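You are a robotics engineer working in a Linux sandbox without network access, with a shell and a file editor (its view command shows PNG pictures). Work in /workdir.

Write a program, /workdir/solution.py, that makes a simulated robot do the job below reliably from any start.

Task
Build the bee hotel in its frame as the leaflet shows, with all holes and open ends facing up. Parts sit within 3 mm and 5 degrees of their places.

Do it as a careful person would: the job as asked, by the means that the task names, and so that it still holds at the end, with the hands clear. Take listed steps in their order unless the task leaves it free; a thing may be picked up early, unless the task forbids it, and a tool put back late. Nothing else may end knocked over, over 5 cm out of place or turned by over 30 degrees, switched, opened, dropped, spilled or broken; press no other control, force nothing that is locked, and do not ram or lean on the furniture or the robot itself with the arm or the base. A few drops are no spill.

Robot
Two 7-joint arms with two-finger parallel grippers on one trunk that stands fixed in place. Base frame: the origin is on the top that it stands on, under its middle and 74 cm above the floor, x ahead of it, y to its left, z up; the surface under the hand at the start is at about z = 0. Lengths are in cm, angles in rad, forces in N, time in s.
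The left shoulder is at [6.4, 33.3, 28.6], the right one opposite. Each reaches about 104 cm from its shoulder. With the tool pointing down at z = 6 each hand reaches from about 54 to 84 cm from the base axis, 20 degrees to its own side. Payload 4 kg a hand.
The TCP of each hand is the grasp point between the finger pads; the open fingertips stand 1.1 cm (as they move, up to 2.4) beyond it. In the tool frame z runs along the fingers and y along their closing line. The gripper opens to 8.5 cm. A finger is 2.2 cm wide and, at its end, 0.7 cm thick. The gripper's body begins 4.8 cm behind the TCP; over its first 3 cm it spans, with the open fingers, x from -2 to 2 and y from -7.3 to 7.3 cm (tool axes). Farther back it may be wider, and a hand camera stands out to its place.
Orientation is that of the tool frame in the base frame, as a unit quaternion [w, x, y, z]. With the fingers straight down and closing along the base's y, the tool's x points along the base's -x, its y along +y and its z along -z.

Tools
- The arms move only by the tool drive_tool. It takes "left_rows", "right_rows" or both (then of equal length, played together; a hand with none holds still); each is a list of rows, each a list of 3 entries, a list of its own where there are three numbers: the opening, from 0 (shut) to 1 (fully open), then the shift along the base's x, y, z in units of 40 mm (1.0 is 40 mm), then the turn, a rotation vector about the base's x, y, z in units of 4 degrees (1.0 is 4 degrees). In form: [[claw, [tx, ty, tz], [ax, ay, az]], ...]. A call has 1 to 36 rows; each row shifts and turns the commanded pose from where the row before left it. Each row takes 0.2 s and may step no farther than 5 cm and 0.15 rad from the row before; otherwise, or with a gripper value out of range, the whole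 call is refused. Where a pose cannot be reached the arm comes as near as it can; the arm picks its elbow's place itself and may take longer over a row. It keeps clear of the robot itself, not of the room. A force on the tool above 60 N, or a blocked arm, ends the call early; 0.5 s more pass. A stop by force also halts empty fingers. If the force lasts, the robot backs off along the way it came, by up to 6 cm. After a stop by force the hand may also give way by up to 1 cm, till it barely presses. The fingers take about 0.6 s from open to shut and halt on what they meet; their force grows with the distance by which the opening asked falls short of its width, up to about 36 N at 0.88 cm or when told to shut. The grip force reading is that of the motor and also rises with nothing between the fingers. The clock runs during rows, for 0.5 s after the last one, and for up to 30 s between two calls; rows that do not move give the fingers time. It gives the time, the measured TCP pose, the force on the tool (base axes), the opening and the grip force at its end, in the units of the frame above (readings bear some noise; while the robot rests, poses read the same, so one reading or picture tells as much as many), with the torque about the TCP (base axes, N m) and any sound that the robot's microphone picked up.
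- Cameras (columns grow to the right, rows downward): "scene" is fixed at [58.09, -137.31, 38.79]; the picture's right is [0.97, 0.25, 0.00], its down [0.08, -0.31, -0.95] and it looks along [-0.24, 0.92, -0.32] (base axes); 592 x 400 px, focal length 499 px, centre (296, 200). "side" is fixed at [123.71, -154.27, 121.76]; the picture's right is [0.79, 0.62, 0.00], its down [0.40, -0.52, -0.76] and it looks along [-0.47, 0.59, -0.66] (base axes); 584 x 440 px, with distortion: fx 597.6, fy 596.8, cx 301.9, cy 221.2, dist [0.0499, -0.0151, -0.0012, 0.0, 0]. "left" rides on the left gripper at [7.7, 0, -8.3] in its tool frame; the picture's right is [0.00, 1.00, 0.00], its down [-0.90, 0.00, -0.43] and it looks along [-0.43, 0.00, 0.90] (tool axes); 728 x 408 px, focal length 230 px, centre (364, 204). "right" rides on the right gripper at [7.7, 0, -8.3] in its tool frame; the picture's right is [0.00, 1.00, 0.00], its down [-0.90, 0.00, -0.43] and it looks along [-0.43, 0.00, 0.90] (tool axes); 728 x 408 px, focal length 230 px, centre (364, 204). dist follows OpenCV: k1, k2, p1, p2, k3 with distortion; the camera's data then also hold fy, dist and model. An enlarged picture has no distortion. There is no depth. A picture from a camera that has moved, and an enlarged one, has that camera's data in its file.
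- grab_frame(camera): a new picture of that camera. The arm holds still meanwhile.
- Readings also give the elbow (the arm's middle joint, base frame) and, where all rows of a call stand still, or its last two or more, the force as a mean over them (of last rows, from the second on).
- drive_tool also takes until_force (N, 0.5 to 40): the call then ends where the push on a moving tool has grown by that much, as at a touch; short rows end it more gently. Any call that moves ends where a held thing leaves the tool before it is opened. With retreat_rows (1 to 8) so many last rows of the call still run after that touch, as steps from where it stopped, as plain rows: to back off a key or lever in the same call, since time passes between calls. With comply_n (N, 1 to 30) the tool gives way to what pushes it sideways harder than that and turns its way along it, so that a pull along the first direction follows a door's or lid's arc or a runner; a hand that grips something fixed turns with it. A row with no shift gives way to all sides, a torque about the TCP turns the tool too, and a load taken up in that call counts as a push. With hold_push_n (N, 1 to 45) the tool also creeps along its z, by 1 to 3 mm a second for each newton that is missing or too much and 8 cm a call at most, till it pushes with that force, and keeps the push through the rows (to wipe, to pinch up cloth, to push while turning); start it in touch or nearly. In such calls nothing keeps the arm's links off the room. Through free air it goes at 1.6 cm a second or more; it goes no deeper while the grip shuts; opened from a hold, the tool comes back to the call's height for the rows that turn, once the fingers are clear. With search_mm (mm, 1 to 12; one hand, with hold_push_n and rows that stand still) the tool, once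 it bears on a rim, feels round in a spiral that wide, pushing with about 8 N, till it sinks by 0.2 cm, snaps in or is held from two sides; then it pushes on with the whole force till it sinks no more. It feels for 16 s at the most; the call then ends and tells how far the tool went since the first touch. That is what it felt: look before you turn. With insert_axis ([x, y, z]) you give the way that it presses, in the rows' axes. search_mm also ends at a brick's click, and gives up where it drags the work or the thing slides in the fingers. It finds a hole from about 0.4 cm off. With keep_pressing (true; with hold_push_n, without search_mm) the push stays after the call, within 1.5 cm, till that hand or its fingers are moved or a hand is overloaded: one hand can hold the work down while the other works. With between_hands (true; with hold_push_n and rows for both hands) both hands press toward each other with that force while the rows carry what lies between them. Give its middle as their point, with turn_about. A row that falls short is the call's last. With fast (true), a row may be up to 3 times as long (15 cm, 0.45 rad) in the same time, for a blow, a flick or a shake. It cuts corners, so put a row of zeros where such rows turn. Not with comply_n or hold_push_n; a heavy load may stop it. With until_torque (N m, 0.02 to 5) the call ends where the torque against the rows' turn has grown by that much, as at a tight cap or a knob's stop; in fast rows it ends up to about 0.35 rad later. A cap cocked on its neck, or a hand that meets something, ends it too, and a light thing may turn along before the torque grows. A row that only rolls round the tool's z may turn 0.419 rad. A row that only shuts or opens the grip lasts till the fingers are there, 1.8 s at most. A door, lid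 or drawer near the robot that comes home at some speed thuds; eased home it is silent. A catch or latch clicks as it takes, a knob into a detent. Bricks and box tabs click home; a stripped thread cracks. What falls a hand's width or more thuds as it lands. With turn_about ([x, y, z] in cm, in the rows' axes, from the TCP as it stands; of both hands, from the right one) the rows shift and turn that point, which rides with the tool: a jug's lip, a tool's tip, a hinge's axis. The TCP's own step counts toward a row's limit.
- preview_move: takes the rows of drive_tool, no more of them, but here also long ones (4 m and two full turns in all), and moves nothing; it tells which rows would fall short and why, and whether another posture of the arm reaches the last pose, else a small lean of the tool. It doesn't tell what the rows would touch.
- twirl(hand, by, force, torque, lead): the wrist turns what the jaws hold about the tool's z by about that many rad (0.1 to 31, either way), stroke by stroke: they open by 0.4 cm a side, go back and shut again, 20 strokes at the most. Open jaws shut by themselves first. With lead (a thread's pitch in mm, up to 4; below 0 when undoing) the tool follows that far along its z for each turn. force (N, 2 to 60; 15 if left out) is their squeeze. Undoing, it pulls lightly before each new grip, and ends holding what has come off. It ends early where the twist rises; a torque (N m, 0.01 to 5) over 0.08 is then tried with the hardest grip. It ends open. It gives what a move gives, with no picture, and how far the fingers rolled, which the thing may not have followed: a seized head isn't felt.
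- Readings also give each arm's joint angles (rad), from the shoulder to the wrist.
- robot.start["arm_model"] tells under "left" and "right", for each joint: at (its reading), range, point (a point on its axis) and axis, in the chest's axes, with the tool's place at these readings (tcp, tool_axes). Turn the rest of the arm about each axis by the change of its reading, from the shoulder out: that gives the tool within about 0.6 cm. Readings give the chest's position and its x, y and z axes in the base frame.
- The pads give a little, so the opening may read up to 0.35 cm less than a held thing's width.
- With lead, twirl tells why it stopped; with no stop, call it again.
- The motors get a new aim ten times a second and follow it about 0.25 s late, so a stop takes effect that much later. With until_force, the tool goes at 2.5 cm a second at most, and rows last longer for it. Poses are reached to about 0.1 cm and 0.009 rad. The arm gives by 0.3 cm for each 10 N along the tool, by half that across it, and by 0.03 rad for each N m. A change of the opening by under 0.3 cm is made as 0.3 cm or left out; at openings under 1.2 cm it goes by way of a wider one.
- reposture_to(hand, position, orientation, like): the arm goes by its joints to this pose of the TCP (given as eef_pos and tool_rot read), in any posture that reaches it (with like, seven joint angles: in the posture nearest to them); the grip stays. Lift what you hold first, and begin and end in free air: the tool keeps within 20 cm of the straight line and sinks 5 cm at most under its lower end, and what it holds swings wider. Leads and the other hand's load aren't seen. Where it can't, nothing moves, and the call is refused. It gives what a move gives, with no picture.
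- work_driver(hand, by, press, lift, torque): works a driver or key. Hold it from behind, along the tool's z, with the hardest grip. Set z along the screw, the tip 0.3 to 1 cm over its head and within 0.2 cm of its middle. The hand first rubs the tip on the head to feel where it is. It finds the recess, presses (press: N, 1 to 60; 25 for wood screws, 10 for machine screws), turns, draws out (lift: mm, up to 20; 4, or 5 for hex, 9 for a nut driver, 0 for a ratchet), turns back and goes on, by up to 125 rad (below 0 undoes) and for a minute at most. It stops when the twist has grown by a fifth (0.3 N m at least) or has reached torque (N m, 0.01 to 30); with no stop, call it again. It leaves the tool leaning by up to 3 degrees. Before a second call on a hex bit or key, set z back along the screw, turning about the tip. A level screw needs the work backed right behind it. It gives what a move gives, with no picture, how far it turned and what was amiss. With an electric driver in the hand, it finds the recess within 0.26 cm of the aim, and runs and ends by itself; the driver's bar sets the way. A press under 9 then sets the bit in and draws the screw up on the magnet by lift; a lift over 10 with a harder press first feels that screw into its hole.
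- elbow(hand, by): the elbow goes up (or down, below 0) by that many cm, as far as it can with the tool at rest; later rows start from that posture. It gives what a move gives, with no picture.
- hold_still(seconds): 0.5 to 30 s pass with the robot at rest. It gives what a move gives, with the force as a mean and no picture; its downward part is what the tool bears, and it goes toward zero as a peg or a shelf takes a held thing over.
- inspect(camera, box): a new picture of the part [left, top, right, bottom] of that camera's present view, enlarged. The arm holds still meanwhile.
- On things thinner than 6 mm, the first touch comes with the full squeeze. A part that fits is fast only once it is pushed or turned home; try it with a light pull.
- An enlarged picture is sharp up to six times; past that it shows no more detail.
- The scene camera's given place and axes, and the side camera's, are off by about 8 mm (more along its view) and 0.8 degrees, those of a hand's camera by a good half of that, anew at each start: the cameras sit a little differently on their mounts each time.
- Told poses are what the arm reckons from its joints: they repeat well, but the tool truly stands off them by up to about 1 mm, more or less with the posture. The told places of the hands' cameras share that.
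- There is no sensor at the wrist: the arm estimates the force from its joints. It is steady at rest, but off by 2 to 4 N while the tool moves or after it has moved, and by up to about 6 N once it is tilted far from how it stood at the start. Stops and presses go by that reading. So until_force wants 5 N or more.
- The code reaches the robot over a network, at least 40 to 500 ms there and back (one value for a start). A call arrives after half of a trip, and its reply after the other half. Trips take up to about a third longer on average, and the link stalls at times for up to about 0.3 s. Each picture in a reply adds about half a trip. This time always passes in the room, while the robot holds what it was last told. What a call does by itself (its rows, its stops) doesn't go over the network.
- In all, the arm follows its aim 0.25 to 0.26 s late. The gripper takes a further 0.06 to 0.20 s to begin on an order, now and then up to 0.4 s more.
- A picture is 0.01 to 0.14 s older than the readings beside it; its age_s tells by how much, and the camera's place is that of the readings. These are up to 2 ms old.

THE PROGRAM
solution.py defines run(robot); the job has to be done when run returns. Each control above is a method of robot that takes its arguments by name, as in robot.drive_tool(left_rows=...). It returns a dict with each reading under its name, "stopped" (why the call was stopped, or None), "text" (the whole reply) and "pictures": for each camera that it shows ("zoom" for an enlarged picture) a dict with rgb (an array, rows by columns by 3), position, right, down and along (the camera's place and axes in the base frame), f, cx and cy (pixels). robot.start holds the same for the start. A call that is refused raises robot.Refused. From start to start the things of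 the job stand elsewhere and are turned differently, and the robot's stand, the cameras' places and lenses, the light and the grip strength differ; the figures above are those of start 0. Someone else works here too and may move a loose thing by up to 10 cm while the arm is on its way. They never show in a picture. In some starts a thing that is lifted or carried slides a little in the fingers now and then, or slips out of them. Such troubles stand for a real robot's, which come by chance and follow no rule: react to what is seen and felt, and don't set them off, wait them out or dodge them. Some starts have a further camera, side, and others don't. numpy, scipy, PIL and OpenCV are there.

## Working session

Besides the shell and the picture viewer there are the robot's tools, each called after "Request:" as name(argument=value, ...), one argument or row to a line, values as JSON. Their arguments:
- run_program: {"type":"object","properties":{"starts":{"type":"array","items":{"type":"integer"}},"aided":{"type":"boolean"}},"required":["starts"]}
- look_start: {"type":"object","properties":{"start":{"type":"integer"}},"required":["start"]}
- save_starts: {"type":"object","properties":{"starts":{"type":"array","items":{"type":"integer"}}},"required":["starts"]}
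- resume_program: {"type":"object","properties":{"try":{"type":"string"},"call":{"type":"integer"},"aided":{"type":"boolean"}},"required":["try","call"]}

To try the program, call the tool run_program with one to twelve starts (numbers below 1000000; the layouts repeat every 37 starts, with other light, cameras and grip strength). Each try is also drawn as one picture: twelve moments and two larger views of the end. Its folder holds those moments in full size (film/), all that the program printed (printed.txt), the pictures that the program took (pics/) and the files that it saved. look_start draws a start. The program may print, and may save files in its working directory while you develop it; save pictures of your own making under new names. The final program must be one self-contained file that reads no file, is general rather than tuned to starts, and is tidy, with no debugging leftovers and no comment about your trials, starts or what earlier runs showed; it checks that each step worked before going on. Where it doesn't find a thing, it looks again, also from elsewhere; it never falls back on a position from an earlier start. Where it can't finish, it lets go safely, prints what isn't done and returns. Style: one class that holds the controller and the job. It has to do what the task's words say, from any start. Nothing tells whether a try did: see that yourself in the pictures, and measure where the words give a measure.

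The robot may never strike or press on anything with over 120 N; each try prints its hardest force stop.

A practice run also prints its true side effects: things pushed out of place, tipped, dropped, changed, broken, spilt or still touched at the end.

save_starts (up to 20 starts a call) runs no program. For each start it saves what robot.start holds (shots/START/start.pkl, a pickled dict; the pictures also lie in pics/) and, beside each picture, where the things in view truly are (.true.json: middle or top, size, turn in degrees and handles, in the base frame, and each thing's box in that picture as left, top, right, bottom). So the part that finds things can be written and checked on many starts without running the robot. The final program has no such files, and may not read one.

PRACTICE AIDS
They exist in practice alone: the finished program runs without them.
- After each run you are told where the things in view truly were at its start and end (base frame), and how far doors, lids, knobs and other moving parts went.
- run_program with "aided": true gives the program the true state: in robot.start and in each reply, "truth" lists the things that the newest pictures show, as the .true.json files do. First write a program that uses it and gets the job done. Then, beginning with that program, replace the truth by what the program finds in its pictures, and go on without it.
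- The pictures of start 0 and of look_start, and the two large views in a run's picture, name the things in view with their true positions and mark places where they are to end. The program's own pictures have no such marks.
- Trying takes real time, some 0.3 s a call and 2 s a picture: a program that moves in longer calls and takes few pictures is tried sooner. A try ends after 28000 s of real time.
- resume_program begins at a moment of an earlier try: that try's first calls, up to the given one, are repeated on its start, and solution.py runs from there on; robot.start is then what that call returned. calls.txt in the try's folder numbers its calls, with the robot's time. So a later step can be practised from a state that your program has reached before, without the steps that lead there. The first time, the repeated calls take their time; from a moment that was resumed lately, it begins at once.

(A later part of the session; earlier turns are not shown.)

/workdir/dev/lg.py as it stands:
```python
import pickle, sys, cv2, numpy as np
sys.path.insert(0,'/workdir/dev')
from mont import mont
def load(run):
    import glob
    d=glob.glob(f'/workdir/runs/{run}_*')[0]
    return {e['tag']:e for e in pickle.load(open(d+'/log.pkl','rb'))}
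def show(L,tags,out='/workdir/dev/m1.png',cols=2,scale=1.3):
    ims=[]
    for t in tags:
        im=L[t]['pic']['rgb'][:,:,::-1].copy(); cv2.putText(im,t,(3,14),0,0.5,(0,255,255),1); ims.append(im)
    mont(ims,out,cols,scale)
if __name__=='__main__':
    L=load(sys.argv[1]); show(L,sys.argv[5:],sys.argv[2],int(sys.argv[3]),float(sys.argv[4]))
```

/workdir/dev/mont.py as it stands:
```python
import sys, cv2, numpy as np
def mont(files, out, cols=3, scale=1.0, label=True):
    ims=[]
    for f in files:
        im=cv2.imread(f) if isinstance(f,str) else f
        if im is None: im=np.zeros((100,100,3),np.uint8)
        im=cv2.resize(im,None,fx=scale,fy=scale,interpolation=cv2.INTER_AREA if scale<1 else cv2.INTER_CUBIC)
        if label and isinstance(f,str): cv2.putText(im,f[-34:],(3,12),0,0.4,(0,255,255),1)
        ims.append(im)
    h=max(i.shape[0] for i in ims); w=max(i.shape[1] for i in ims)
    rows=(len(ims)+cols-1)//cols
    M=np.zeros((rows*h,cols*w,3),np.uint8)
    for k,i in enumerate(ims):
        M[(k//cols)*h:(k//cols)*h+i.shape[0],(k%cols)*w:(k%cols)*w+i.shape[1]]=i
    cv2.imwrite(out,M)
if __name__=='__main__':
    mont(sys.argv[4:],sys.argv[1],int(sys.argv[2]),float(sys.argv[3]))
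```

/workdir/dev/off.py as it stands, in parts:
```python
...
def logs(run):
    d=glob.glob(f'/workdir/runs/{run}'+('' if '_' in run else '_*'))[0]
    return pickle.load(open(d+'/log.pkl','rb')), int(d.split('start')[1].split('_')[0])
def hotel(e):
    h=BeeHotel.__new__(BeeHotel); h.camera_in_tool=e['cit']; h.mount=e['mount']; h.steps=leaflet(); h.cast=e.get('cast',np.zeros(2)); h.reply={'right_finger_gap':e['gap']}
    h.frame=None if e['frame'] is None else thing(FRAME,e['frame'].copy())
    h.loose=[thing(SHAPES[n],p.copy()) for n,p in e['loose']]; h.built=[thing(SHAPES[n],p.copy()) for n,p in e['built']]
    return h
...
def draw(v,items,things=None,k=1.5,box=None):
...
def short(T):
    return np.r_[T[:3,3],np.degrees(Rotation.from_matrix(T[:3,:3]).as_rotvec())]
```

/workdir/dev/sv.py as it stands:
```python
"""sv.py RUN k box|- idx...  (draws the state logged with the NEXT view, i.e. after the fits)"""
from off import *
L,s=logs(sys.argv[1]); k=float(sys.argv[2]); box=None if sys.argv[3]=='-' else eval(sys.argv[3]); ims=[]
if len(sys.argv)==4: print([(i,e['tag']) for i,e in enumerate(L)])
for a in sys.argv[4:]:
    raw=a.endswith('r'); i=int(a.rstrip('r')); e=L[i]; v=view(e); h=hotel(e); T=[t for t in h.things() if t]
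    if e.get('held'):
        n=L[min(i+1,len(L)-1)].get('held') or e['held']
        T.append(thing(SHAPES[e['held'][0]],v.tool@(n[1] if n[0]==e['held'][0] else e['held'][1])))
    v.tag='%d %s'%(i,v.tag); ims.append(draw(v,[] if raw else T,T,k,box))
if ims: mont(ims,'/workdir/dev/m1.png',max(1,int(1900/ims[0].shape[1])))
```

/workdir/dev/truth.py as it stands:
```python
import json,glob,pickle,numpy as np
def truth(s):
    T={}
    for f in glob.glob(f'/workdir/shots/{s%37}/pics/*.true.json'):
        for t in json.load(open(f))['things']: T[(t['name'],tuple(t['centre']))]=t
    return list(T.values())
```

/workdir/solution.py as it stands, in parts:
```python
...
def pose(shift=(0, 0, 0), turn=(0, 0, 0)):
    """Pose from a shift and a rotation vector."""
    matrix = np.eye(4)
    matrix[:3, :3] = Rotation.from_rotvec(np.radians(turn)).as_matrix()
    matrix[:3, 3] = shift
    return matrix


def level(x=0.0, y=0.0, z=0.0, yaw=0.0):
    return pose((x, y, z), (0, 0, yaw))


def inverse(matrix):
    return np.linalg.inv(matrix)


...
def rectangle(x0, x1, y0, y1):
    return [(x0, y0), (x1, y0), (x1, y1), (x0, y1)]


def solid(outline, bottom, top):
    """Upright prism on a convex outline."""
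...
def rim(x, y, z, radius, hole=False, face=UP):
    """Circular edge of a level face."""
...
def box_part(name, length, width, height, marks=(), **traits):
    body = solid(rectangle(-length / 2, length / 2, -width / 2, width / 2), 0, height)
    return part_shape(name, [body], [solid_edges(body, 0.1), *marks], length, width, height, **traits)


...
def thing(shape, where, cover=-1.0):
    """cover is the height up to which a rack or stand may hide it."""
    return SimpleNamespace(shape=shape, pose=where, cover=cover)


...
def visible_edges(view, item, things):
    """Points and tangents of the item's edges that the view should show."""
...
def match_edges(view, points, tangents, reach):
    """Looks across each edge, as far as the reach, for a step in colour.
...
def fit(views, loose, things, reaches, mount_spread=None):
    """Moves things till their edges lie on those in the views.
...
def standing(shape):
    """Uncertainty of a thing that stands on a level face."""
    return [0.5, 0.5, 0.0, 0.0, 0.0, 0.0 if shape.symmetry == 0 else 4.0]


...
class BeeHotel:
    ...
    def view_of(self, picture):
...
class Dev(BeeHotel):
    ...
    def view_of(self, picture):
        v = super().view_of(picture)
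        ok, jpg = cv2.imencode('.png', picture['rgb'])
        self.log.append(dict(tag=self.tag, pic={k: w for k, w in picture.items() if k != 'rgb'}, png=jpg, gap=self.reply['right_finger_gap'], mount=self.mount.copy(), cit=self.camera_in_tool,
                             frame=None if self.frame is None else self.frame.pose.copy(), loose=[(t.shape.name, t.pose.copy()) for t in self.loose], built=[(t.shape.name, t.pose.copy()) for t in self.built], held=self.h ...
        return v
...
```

View /workdir/runs/014_start0/film.png

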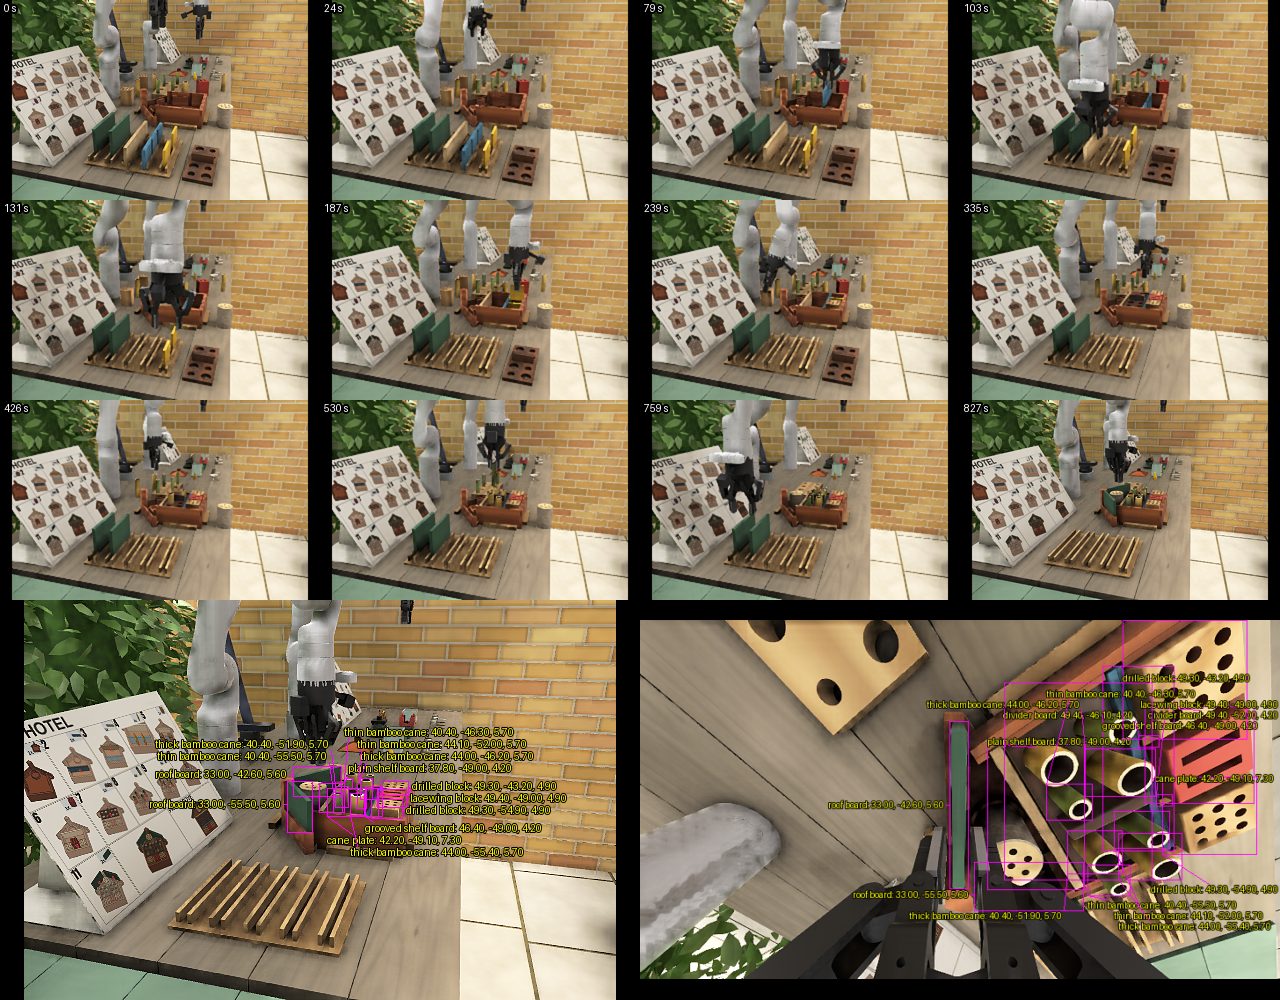

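```bash
cd /workdir; cp solution.py dev/sol_014.py; ls -l --time-style=full-iso runs/014_start0 | head; ls -l --time-style=full-iso runs/014_start0/pics | sed -n '2p;$p'; du -sh runs/014_start0; df -h . | tail -1
python3 - <<'E'
import pickle,numpy as np
T=pickle.load(open('runs/014_start0/trace.pkl','rb'))
for t in T:
    if t[0] in('pick5','place5','pick11','place11') : print(t[0],t[1],t[2],t[3],t[4],t[5].round(2),t[6].round(1),t[7],t[8],np.round(t[9],2),(t[10] or '')[:30])
E
cd dev; python3 sv.py 014 1.5 "(170,0,560,330)" 37r 39 55 67r 69 99
```

```text
total 49992
-rw-r--r-- 1 agent agent     8878 1970-01-01 00:00:00.000000000 +0000 calls.txt
drwxr-xr-x 2 agent agent     4096 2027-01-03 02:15:02.808210462 +0000 film
-rw-r--r-- 1 agent agent  1969902 1970-01-01 00:00:00.000000000 +0000 film.png
-rw-r--r-- 1 agent agent 49033757 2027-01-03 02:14:36.652211637 +0000 log.pkl
-rw-r--r-- 1 agent agent    14581 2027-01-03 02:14:36.656211637 +0000 notes.txt
drwxr-xr-x 2 agent agent    12288 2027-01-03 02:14:36.486452163 +0000 pics
-rw-r--r-- 1 agent agent       50 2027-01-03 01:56:49.408259566 +0000 printed.txt
-rw-r--r-- 1 agent agent    51238 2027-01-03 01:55:51.514627323 +0000 solution.py
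-rw-r--r-- 1 agent agent    79669 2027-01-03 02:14:36.656211637 +0000 trace.pkl
-rw-r--r-- 1 agent agent    192 1970-01-01 00:00:00.000000000 +0000 000_left.json
-rw-r--r-- 1 agent agent 456703 1970-01-01 00:00:00.000000000 +0000 442_right.png
100M	runs/014_start0
/dev/vda        252G  2.1G   80G   3% /
pick5 12 {} 235.3 [18.88, -42.23, 12.94] [-0.06 -0.08  0.05] [-0.  -0.2  0.2] [0.9, -4.0, -1.1] 8.53 [-0.37  0.2  -0.03  2.43  0.21  0.8   0.31] 
pick5 2 {} 237.1 [18.93, -42.08, 10.3] [-0.02  0.04 -0.04] [-0.2  0.3  0.2] [2.0, -2.8, -1.8] 6.04 [-0.35  0.3  -0.02  2.47  0.24  0.68  0.26] 
pick5 5 {'until_force': 12} 238.9 [18.95, -42.09, 8.45] [-0.    0.03 -0.02] [-0.2  0.3  0.1] [0.6, -2.7, -1.9] 6.04 [-0.34  0.36 -0.    2.49  0.26  0.59  0.23] 
pick5 2 {} 240.6 [18.97, -42.1, 8.47] [0.02 0.02 0.  ] [-0.2  0.3  0.2] [0.6, -2.7, -1.8] 4.87 [-0.34  0.36 -0.    2.49  0.26  0.59  0.23] 
pick5 4 {} 242.2 [18.95, -42.01, 11.99] [-0.    0.11  0.02] [-0.2  0.3  0.2] [-1.3, -4.0, -3.1] 4.87 [-0.35  0.24 -0.03  2.44  0.22  0.76  0.28] 
place5 16 {} 246.2 [49.9, -43.17, 20.0] [ 0.01 -0.02  0.03] [0.  0.2 0. ] [-1.6, -2.5, -3.7] 4.87 [-0.2   0.66 -0.02  1.32  0.07  1.48  0.17] 
place5 6 {'until_force': 10} 249.7 [49.85, -43.24, 15.89] [-0.   -0.01 -0.07] [-0.2  0.3 -0.1] [-0.5, -1.6, -2.9] 4.87 [-0.21  0.71 -0.04  1.37  0.09  1.39  0.14] 
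place5 9 {'until_force': 8} 252.9 [49.85, -43.17, 14.69] [-0.    0.06 -0.02] [-0.2  0.3 -0. ] [-0.7, -2.2, -3.3] 4.87 [-0.21  0.72 -0.04  1.39  0.09  1.36  0.14] 
place5 11 {'until_force': 15} 256.4 [49.81, -43.21, 9.83] [-0.04  0.02 -0.05] [-0.2  0.3 -0. ] [-1.0, -2.7, -2.2] 4.87 [-0.21  0.79 -0.04  1.44  0.09  1.24  0.13] 
place5 6 {'until_force': 8} 258.4 [49.82, -43.22, 9.67] [-0.03  0.01  0.49] [-0.2  0.3 -0. ] [-1.7, -3.3, -0.6] 4.87 [-0.21  0.79 -0.04  1.44  0.09  1.24  0.13] stopped in row 6 (right hand):
place5 2 {} 260.0 [49.82, -43.22, 9.67] [0. 0. 0.] [0. 0. 0.] [-1.5, -3.3, -1.0] 5.39 [-0.21  0.79 -0.04  1.44  0.09  1.24  0.13] 
place5 4 {} 261.6 [49.86, -43.22, 13.83] [0.04 0.   0.03] [0. 0. 0.] [-1.8, -3.6, -2.5] 5.39 [-0.21  0.74 -0.04  1.4   0.09  1.34  0.14] 
pick11 34 {} 470.3 [19.73, -30.94, 13.63] [0.01 0.03 0.07] [-0.1 -0.   0. ] [-1.2, -3.2, -1.0] 6.45 [ 0.11  0.18 -0.09  2.43  0.05  0.85  0.02] 
pick11 2 {} 472.0 [19.76, -30.91, 12.27] [0.02 0.08 0.01] [-0.1  0.1 -0.1] [-1.6, -2.9, -2.7] 3.56 [ 0.12  0.22 -0.09  2.45  0.05  0.79  0.01] 
pick11 6 {'until_force': 12} 474.2 [19.77, -31.02, 9.36] [ 0.03 -0.03  0.01] [-0.1  0.1 -0.1] [-1.4, -4.4, -2.7] 3.56 [ 0.13  0.32 -0.08  2.49  0.07  0.65 -0.01] 
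pick11 2 {} 475.8 [19.78, -31.02, 9.37] [ 0.04 -0.03  0.02] [-0.1 -0.  -0.1] [-1.4, -4.5, -2.5] 2.36 [ 0.13  0.32 -0.08  2.49  0.07  0.65 -0.01] 
pick11 4 {} 477.4 [19.7, -31.01, 12.96] [-0.04 -0.02  0.11] [-0.1 -0.  -0.1] [0.2, -2.7, -4.6] 2.36 [ 0.11  0.2  -0.09  2.44  0.05  0.82  0.02] 
place11 18 {} 481.9 [44.33, -55.35, 20.94] [-0.01 -0.02  0.07] [ 0. -0.  0.] [-0.4, -1.4, -3.8] 2.36 [-0.32  0.58  0.12  1.43  0.14  1.38  0.65] 
place11 31 {'until_force': 10} 490.6 [39.92, -42.89, 16.4] [0.02 0.01 0.01] [-0.1 -0.  -0. ] [-0.9, -2.9, -1.1] 2.36 [ 0.03  0.19  0.58  2.29 -0.65  0.56 -1.81] 
place11 2 {} 492.5 [39.82, -42.93, 16.42] [-0.03  0.01  0.07] [-0.2 -0.1 -0. ] [-1.0, -2.9, -1.6] 2.36 [ 0.03  0.19  0.58  2.29 -0.65  0.56 -1.81] 
place11 9 {'until_force': 8} 495.2 [39.86, -42.91, 15.07] [ 0.01  0.03 -0.  ] [-0.2 -0.1 -0. ] [-1.8, -1.9, -2.8] 2.36 [-0.01  0.22  0.55  2.31 -0.73  0.53 -1.73] 
place11 10 {'until_force': 15} 498.6 [39.91, -42.97, 10.96] [ 0.06 -0.03 -0.05] [-0.2 -0.  -0.1] [-0.9, -3.2, -2.7] 2.36 [-0.14  0.34  0.42  2.37 -1.02  0.42 -1.42] 
place11 6 {'until_force': 8} 500.7 [39.86, -42.96, 10.59] [ 0.01 -0.02  0.28] [-0.2 -0.  -0.1] [0.2, -1.9, -0.6] 2.36 [-0.15  0.35  0.4   2.37 -1.05  0.42 -1.39] stopped in row 6 (right hand):
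place11 2 {} 502.1 [39.87, -42.96, 10.58] [ 0.01  0.   -0.01] [-0.  -0.   0.1] [0.4, -2.0, -1.1] 2.85 [-0.15  0.35  0.4   2.37 -1.05  0.42 -1.4 ] 
place11 4 {} 503.7 [39.93, -42.92, 14.12] [0.07 0.04 0.02] [-0.  -0.   0.1] [-0.4, -1.8, -2.9] 2.85 [-0.03  0.25  0.53  2.32 -0.79  0.5  -1.66] 
```

View /workdir/dev/m1.png

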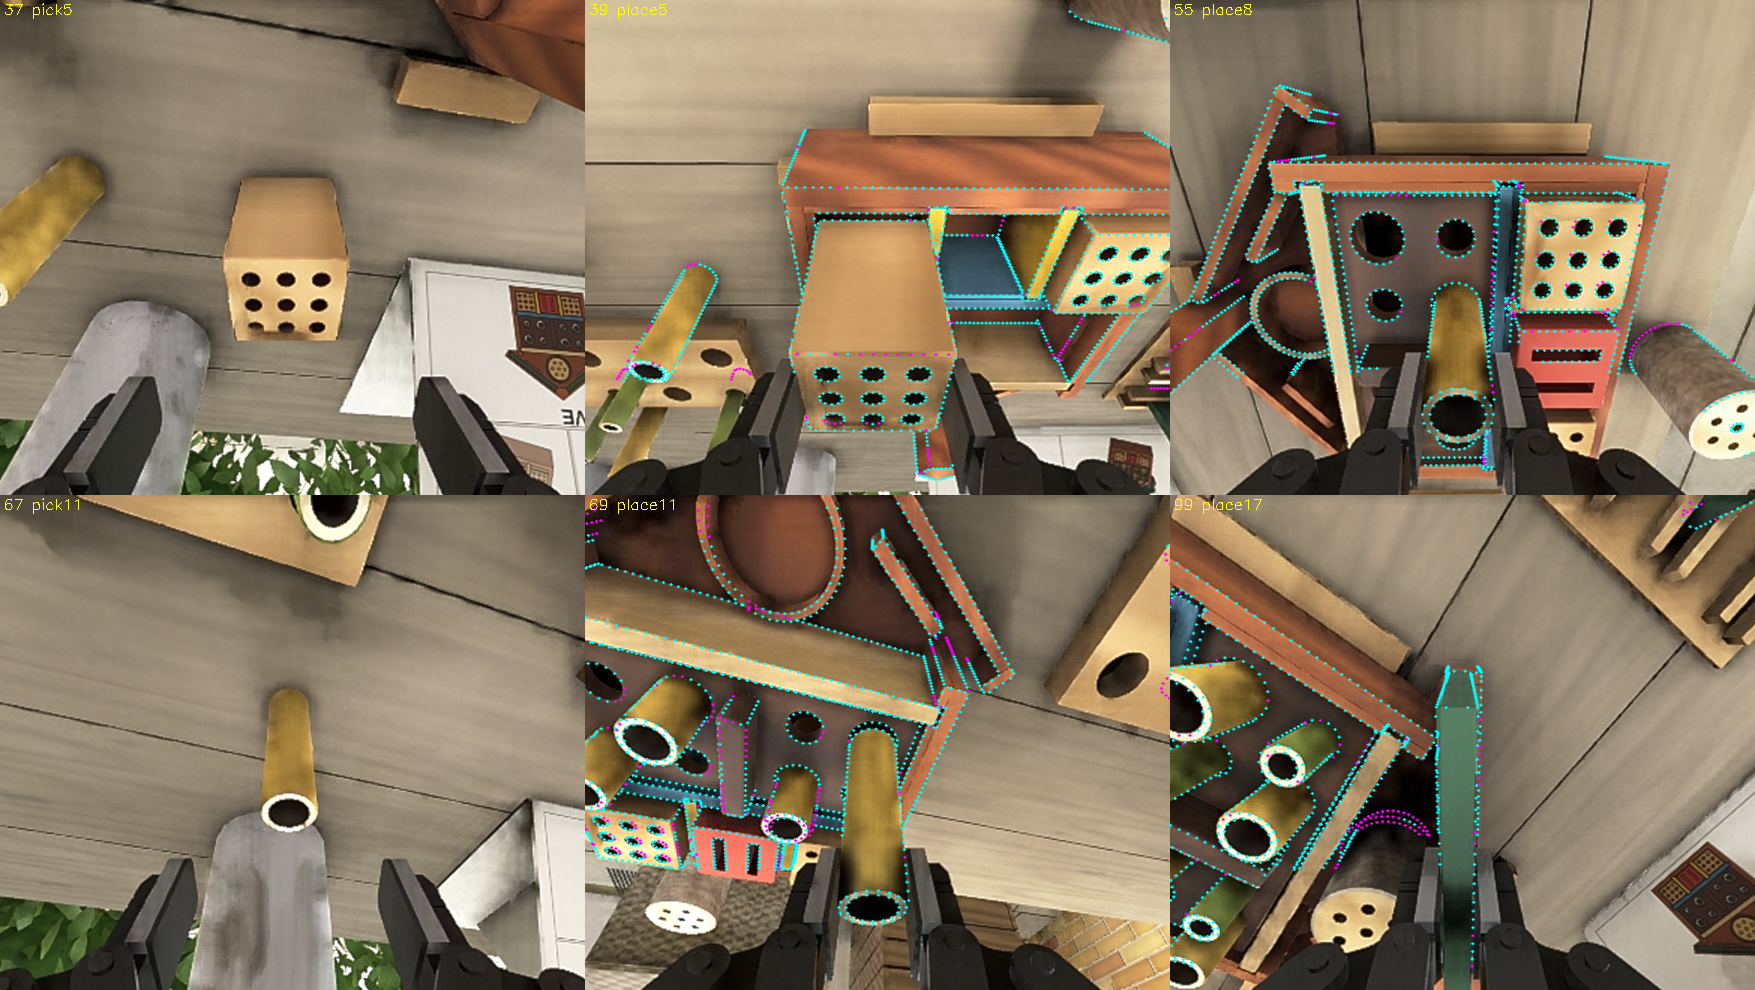

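```bash
cd /workdir; for d in runs/011_*; do echo $d $(stat -c %y $d/solution.py | cut -c12-19) $(stat -c %y $d/log.pkl | cut -c12-19); done; cat > dev/t4.py <<'E'
from off import *
from lg import load
from scipy.optimize import least_squares
L,s=logs('014'); e0=L[40]; h=hotel(e0); old=load('008')
def sides(v,it):
    out=[]
    edges=it.shape.edges; full=edges
    for ax in (0,1):
        for sg in (-1,1):
            m=(edges[:,6+ax]*sg>0.9)&(edges[:,11]>0.9)&(edges[:,12]>0)
            it2=thing(SimpleNamespace(edges=edges[m],solids=it.shape.solids),it.pose); p,t=visible_edges(v,it2,[])
            if len(p)<3: out.append(np.nan); continue
            pl,miss,st=match_edges(v,p,t,0.12); out.append(np.median(-miss/(pl@it.pose[:3,ax]))*sg)
    return np.array(out)
ims=[]
for tag in ('ldrill','mdrill','ndrill'):
    h.reply={'right_finger_gap':8.5}; v=h.view_of(old[tag]['pic']); v.rgb=old[tag]['pic']['rgb']; v.tag=tag
    sh=box_part('d',4.85,4.85,7.4,marks=[rim(1.404*i,1.404*j,7.4,0.38,hole=True) for i in(-1,0,1) for j in(-1,0,1)])
    it=thing(sh,level(18.51,-42.18,0,-82)); fit([v],[(it,standing(sh))],[],(0.3,0.2,0.1,0.06))
    print(tag,v.pose[:3,3],short(it.pose),sides(v,it))
    o=[]
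    for i in(-1,0,1):
        for j in(-1,0,1):
            hs=SimpleNamespace(edges=rim(0,0,7.4,0.38,hole=True),solids=[solid(rectangle(-1,1,-1,1),0,1)]); t=thing(hs,it.pose@level(1.404*i,1.404*j))
            fit([v],[(t,[1,1,0,0,0,0])],[],(0.1,0.06)); o.append((inverse(it.pose)@t.pose)[:2,3])
    o=np.array(o).reshape(3,3,2); print('  pitch',(o[2,:,0]-o[0,:,0]).mean()/2,(o[:,2,1]-o[:,0,1]).mean()/2,o.mean((0,1)))
    ims.append(draw(v,[it],k=1.3,box=(150,0,580,408)))
mont(ims,'/workdir/dev/m1.png',3)
E
cd dev; python3 t4.py
```

```text
runs/011_start11 01:10:45 01:11:28
runs/011_start14 01:10:33 01:11:18
runs/011_start15 01:10:31 01:11:09
runs/011_start16 01:10:30 01:11:10
runs/011_start2 01:10:47 01:11:26
runs/011_start3 01:10:48 01:11:31
runs/011_start4 01:10:32 01:11:15
runs/011_start7 01:10:49 01:11:39
ldrill [ 31.321 -45.32   30.069] [ 18.514 -42.211   0.     -0.     -0.    -81.878] [ 0.013  0.048 -0.029  0.006]
  pitch 1.4067151986906776 1.4036689146704389 [-0.008 -0.004]
mdrill [ 24.42  -57.31   29.989] [ 18.517 -42.202   0.      0.     -0.    -82.218] [-0.016  0.094  0.002 -0.002]
  pitch 1.4015714156641128 1.4041626634886162 [-0.004 -0.006]
ndrill [ 34.714 -45.84   30.03 ] [ 18.514 -42.216   0.     -0.     -0.    -82.021] [ 0.008  0.064 -0.035 -0.087]
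  pitch 1.4055250741316883 1.4047291589489925 [-0.005 -0.003]
```

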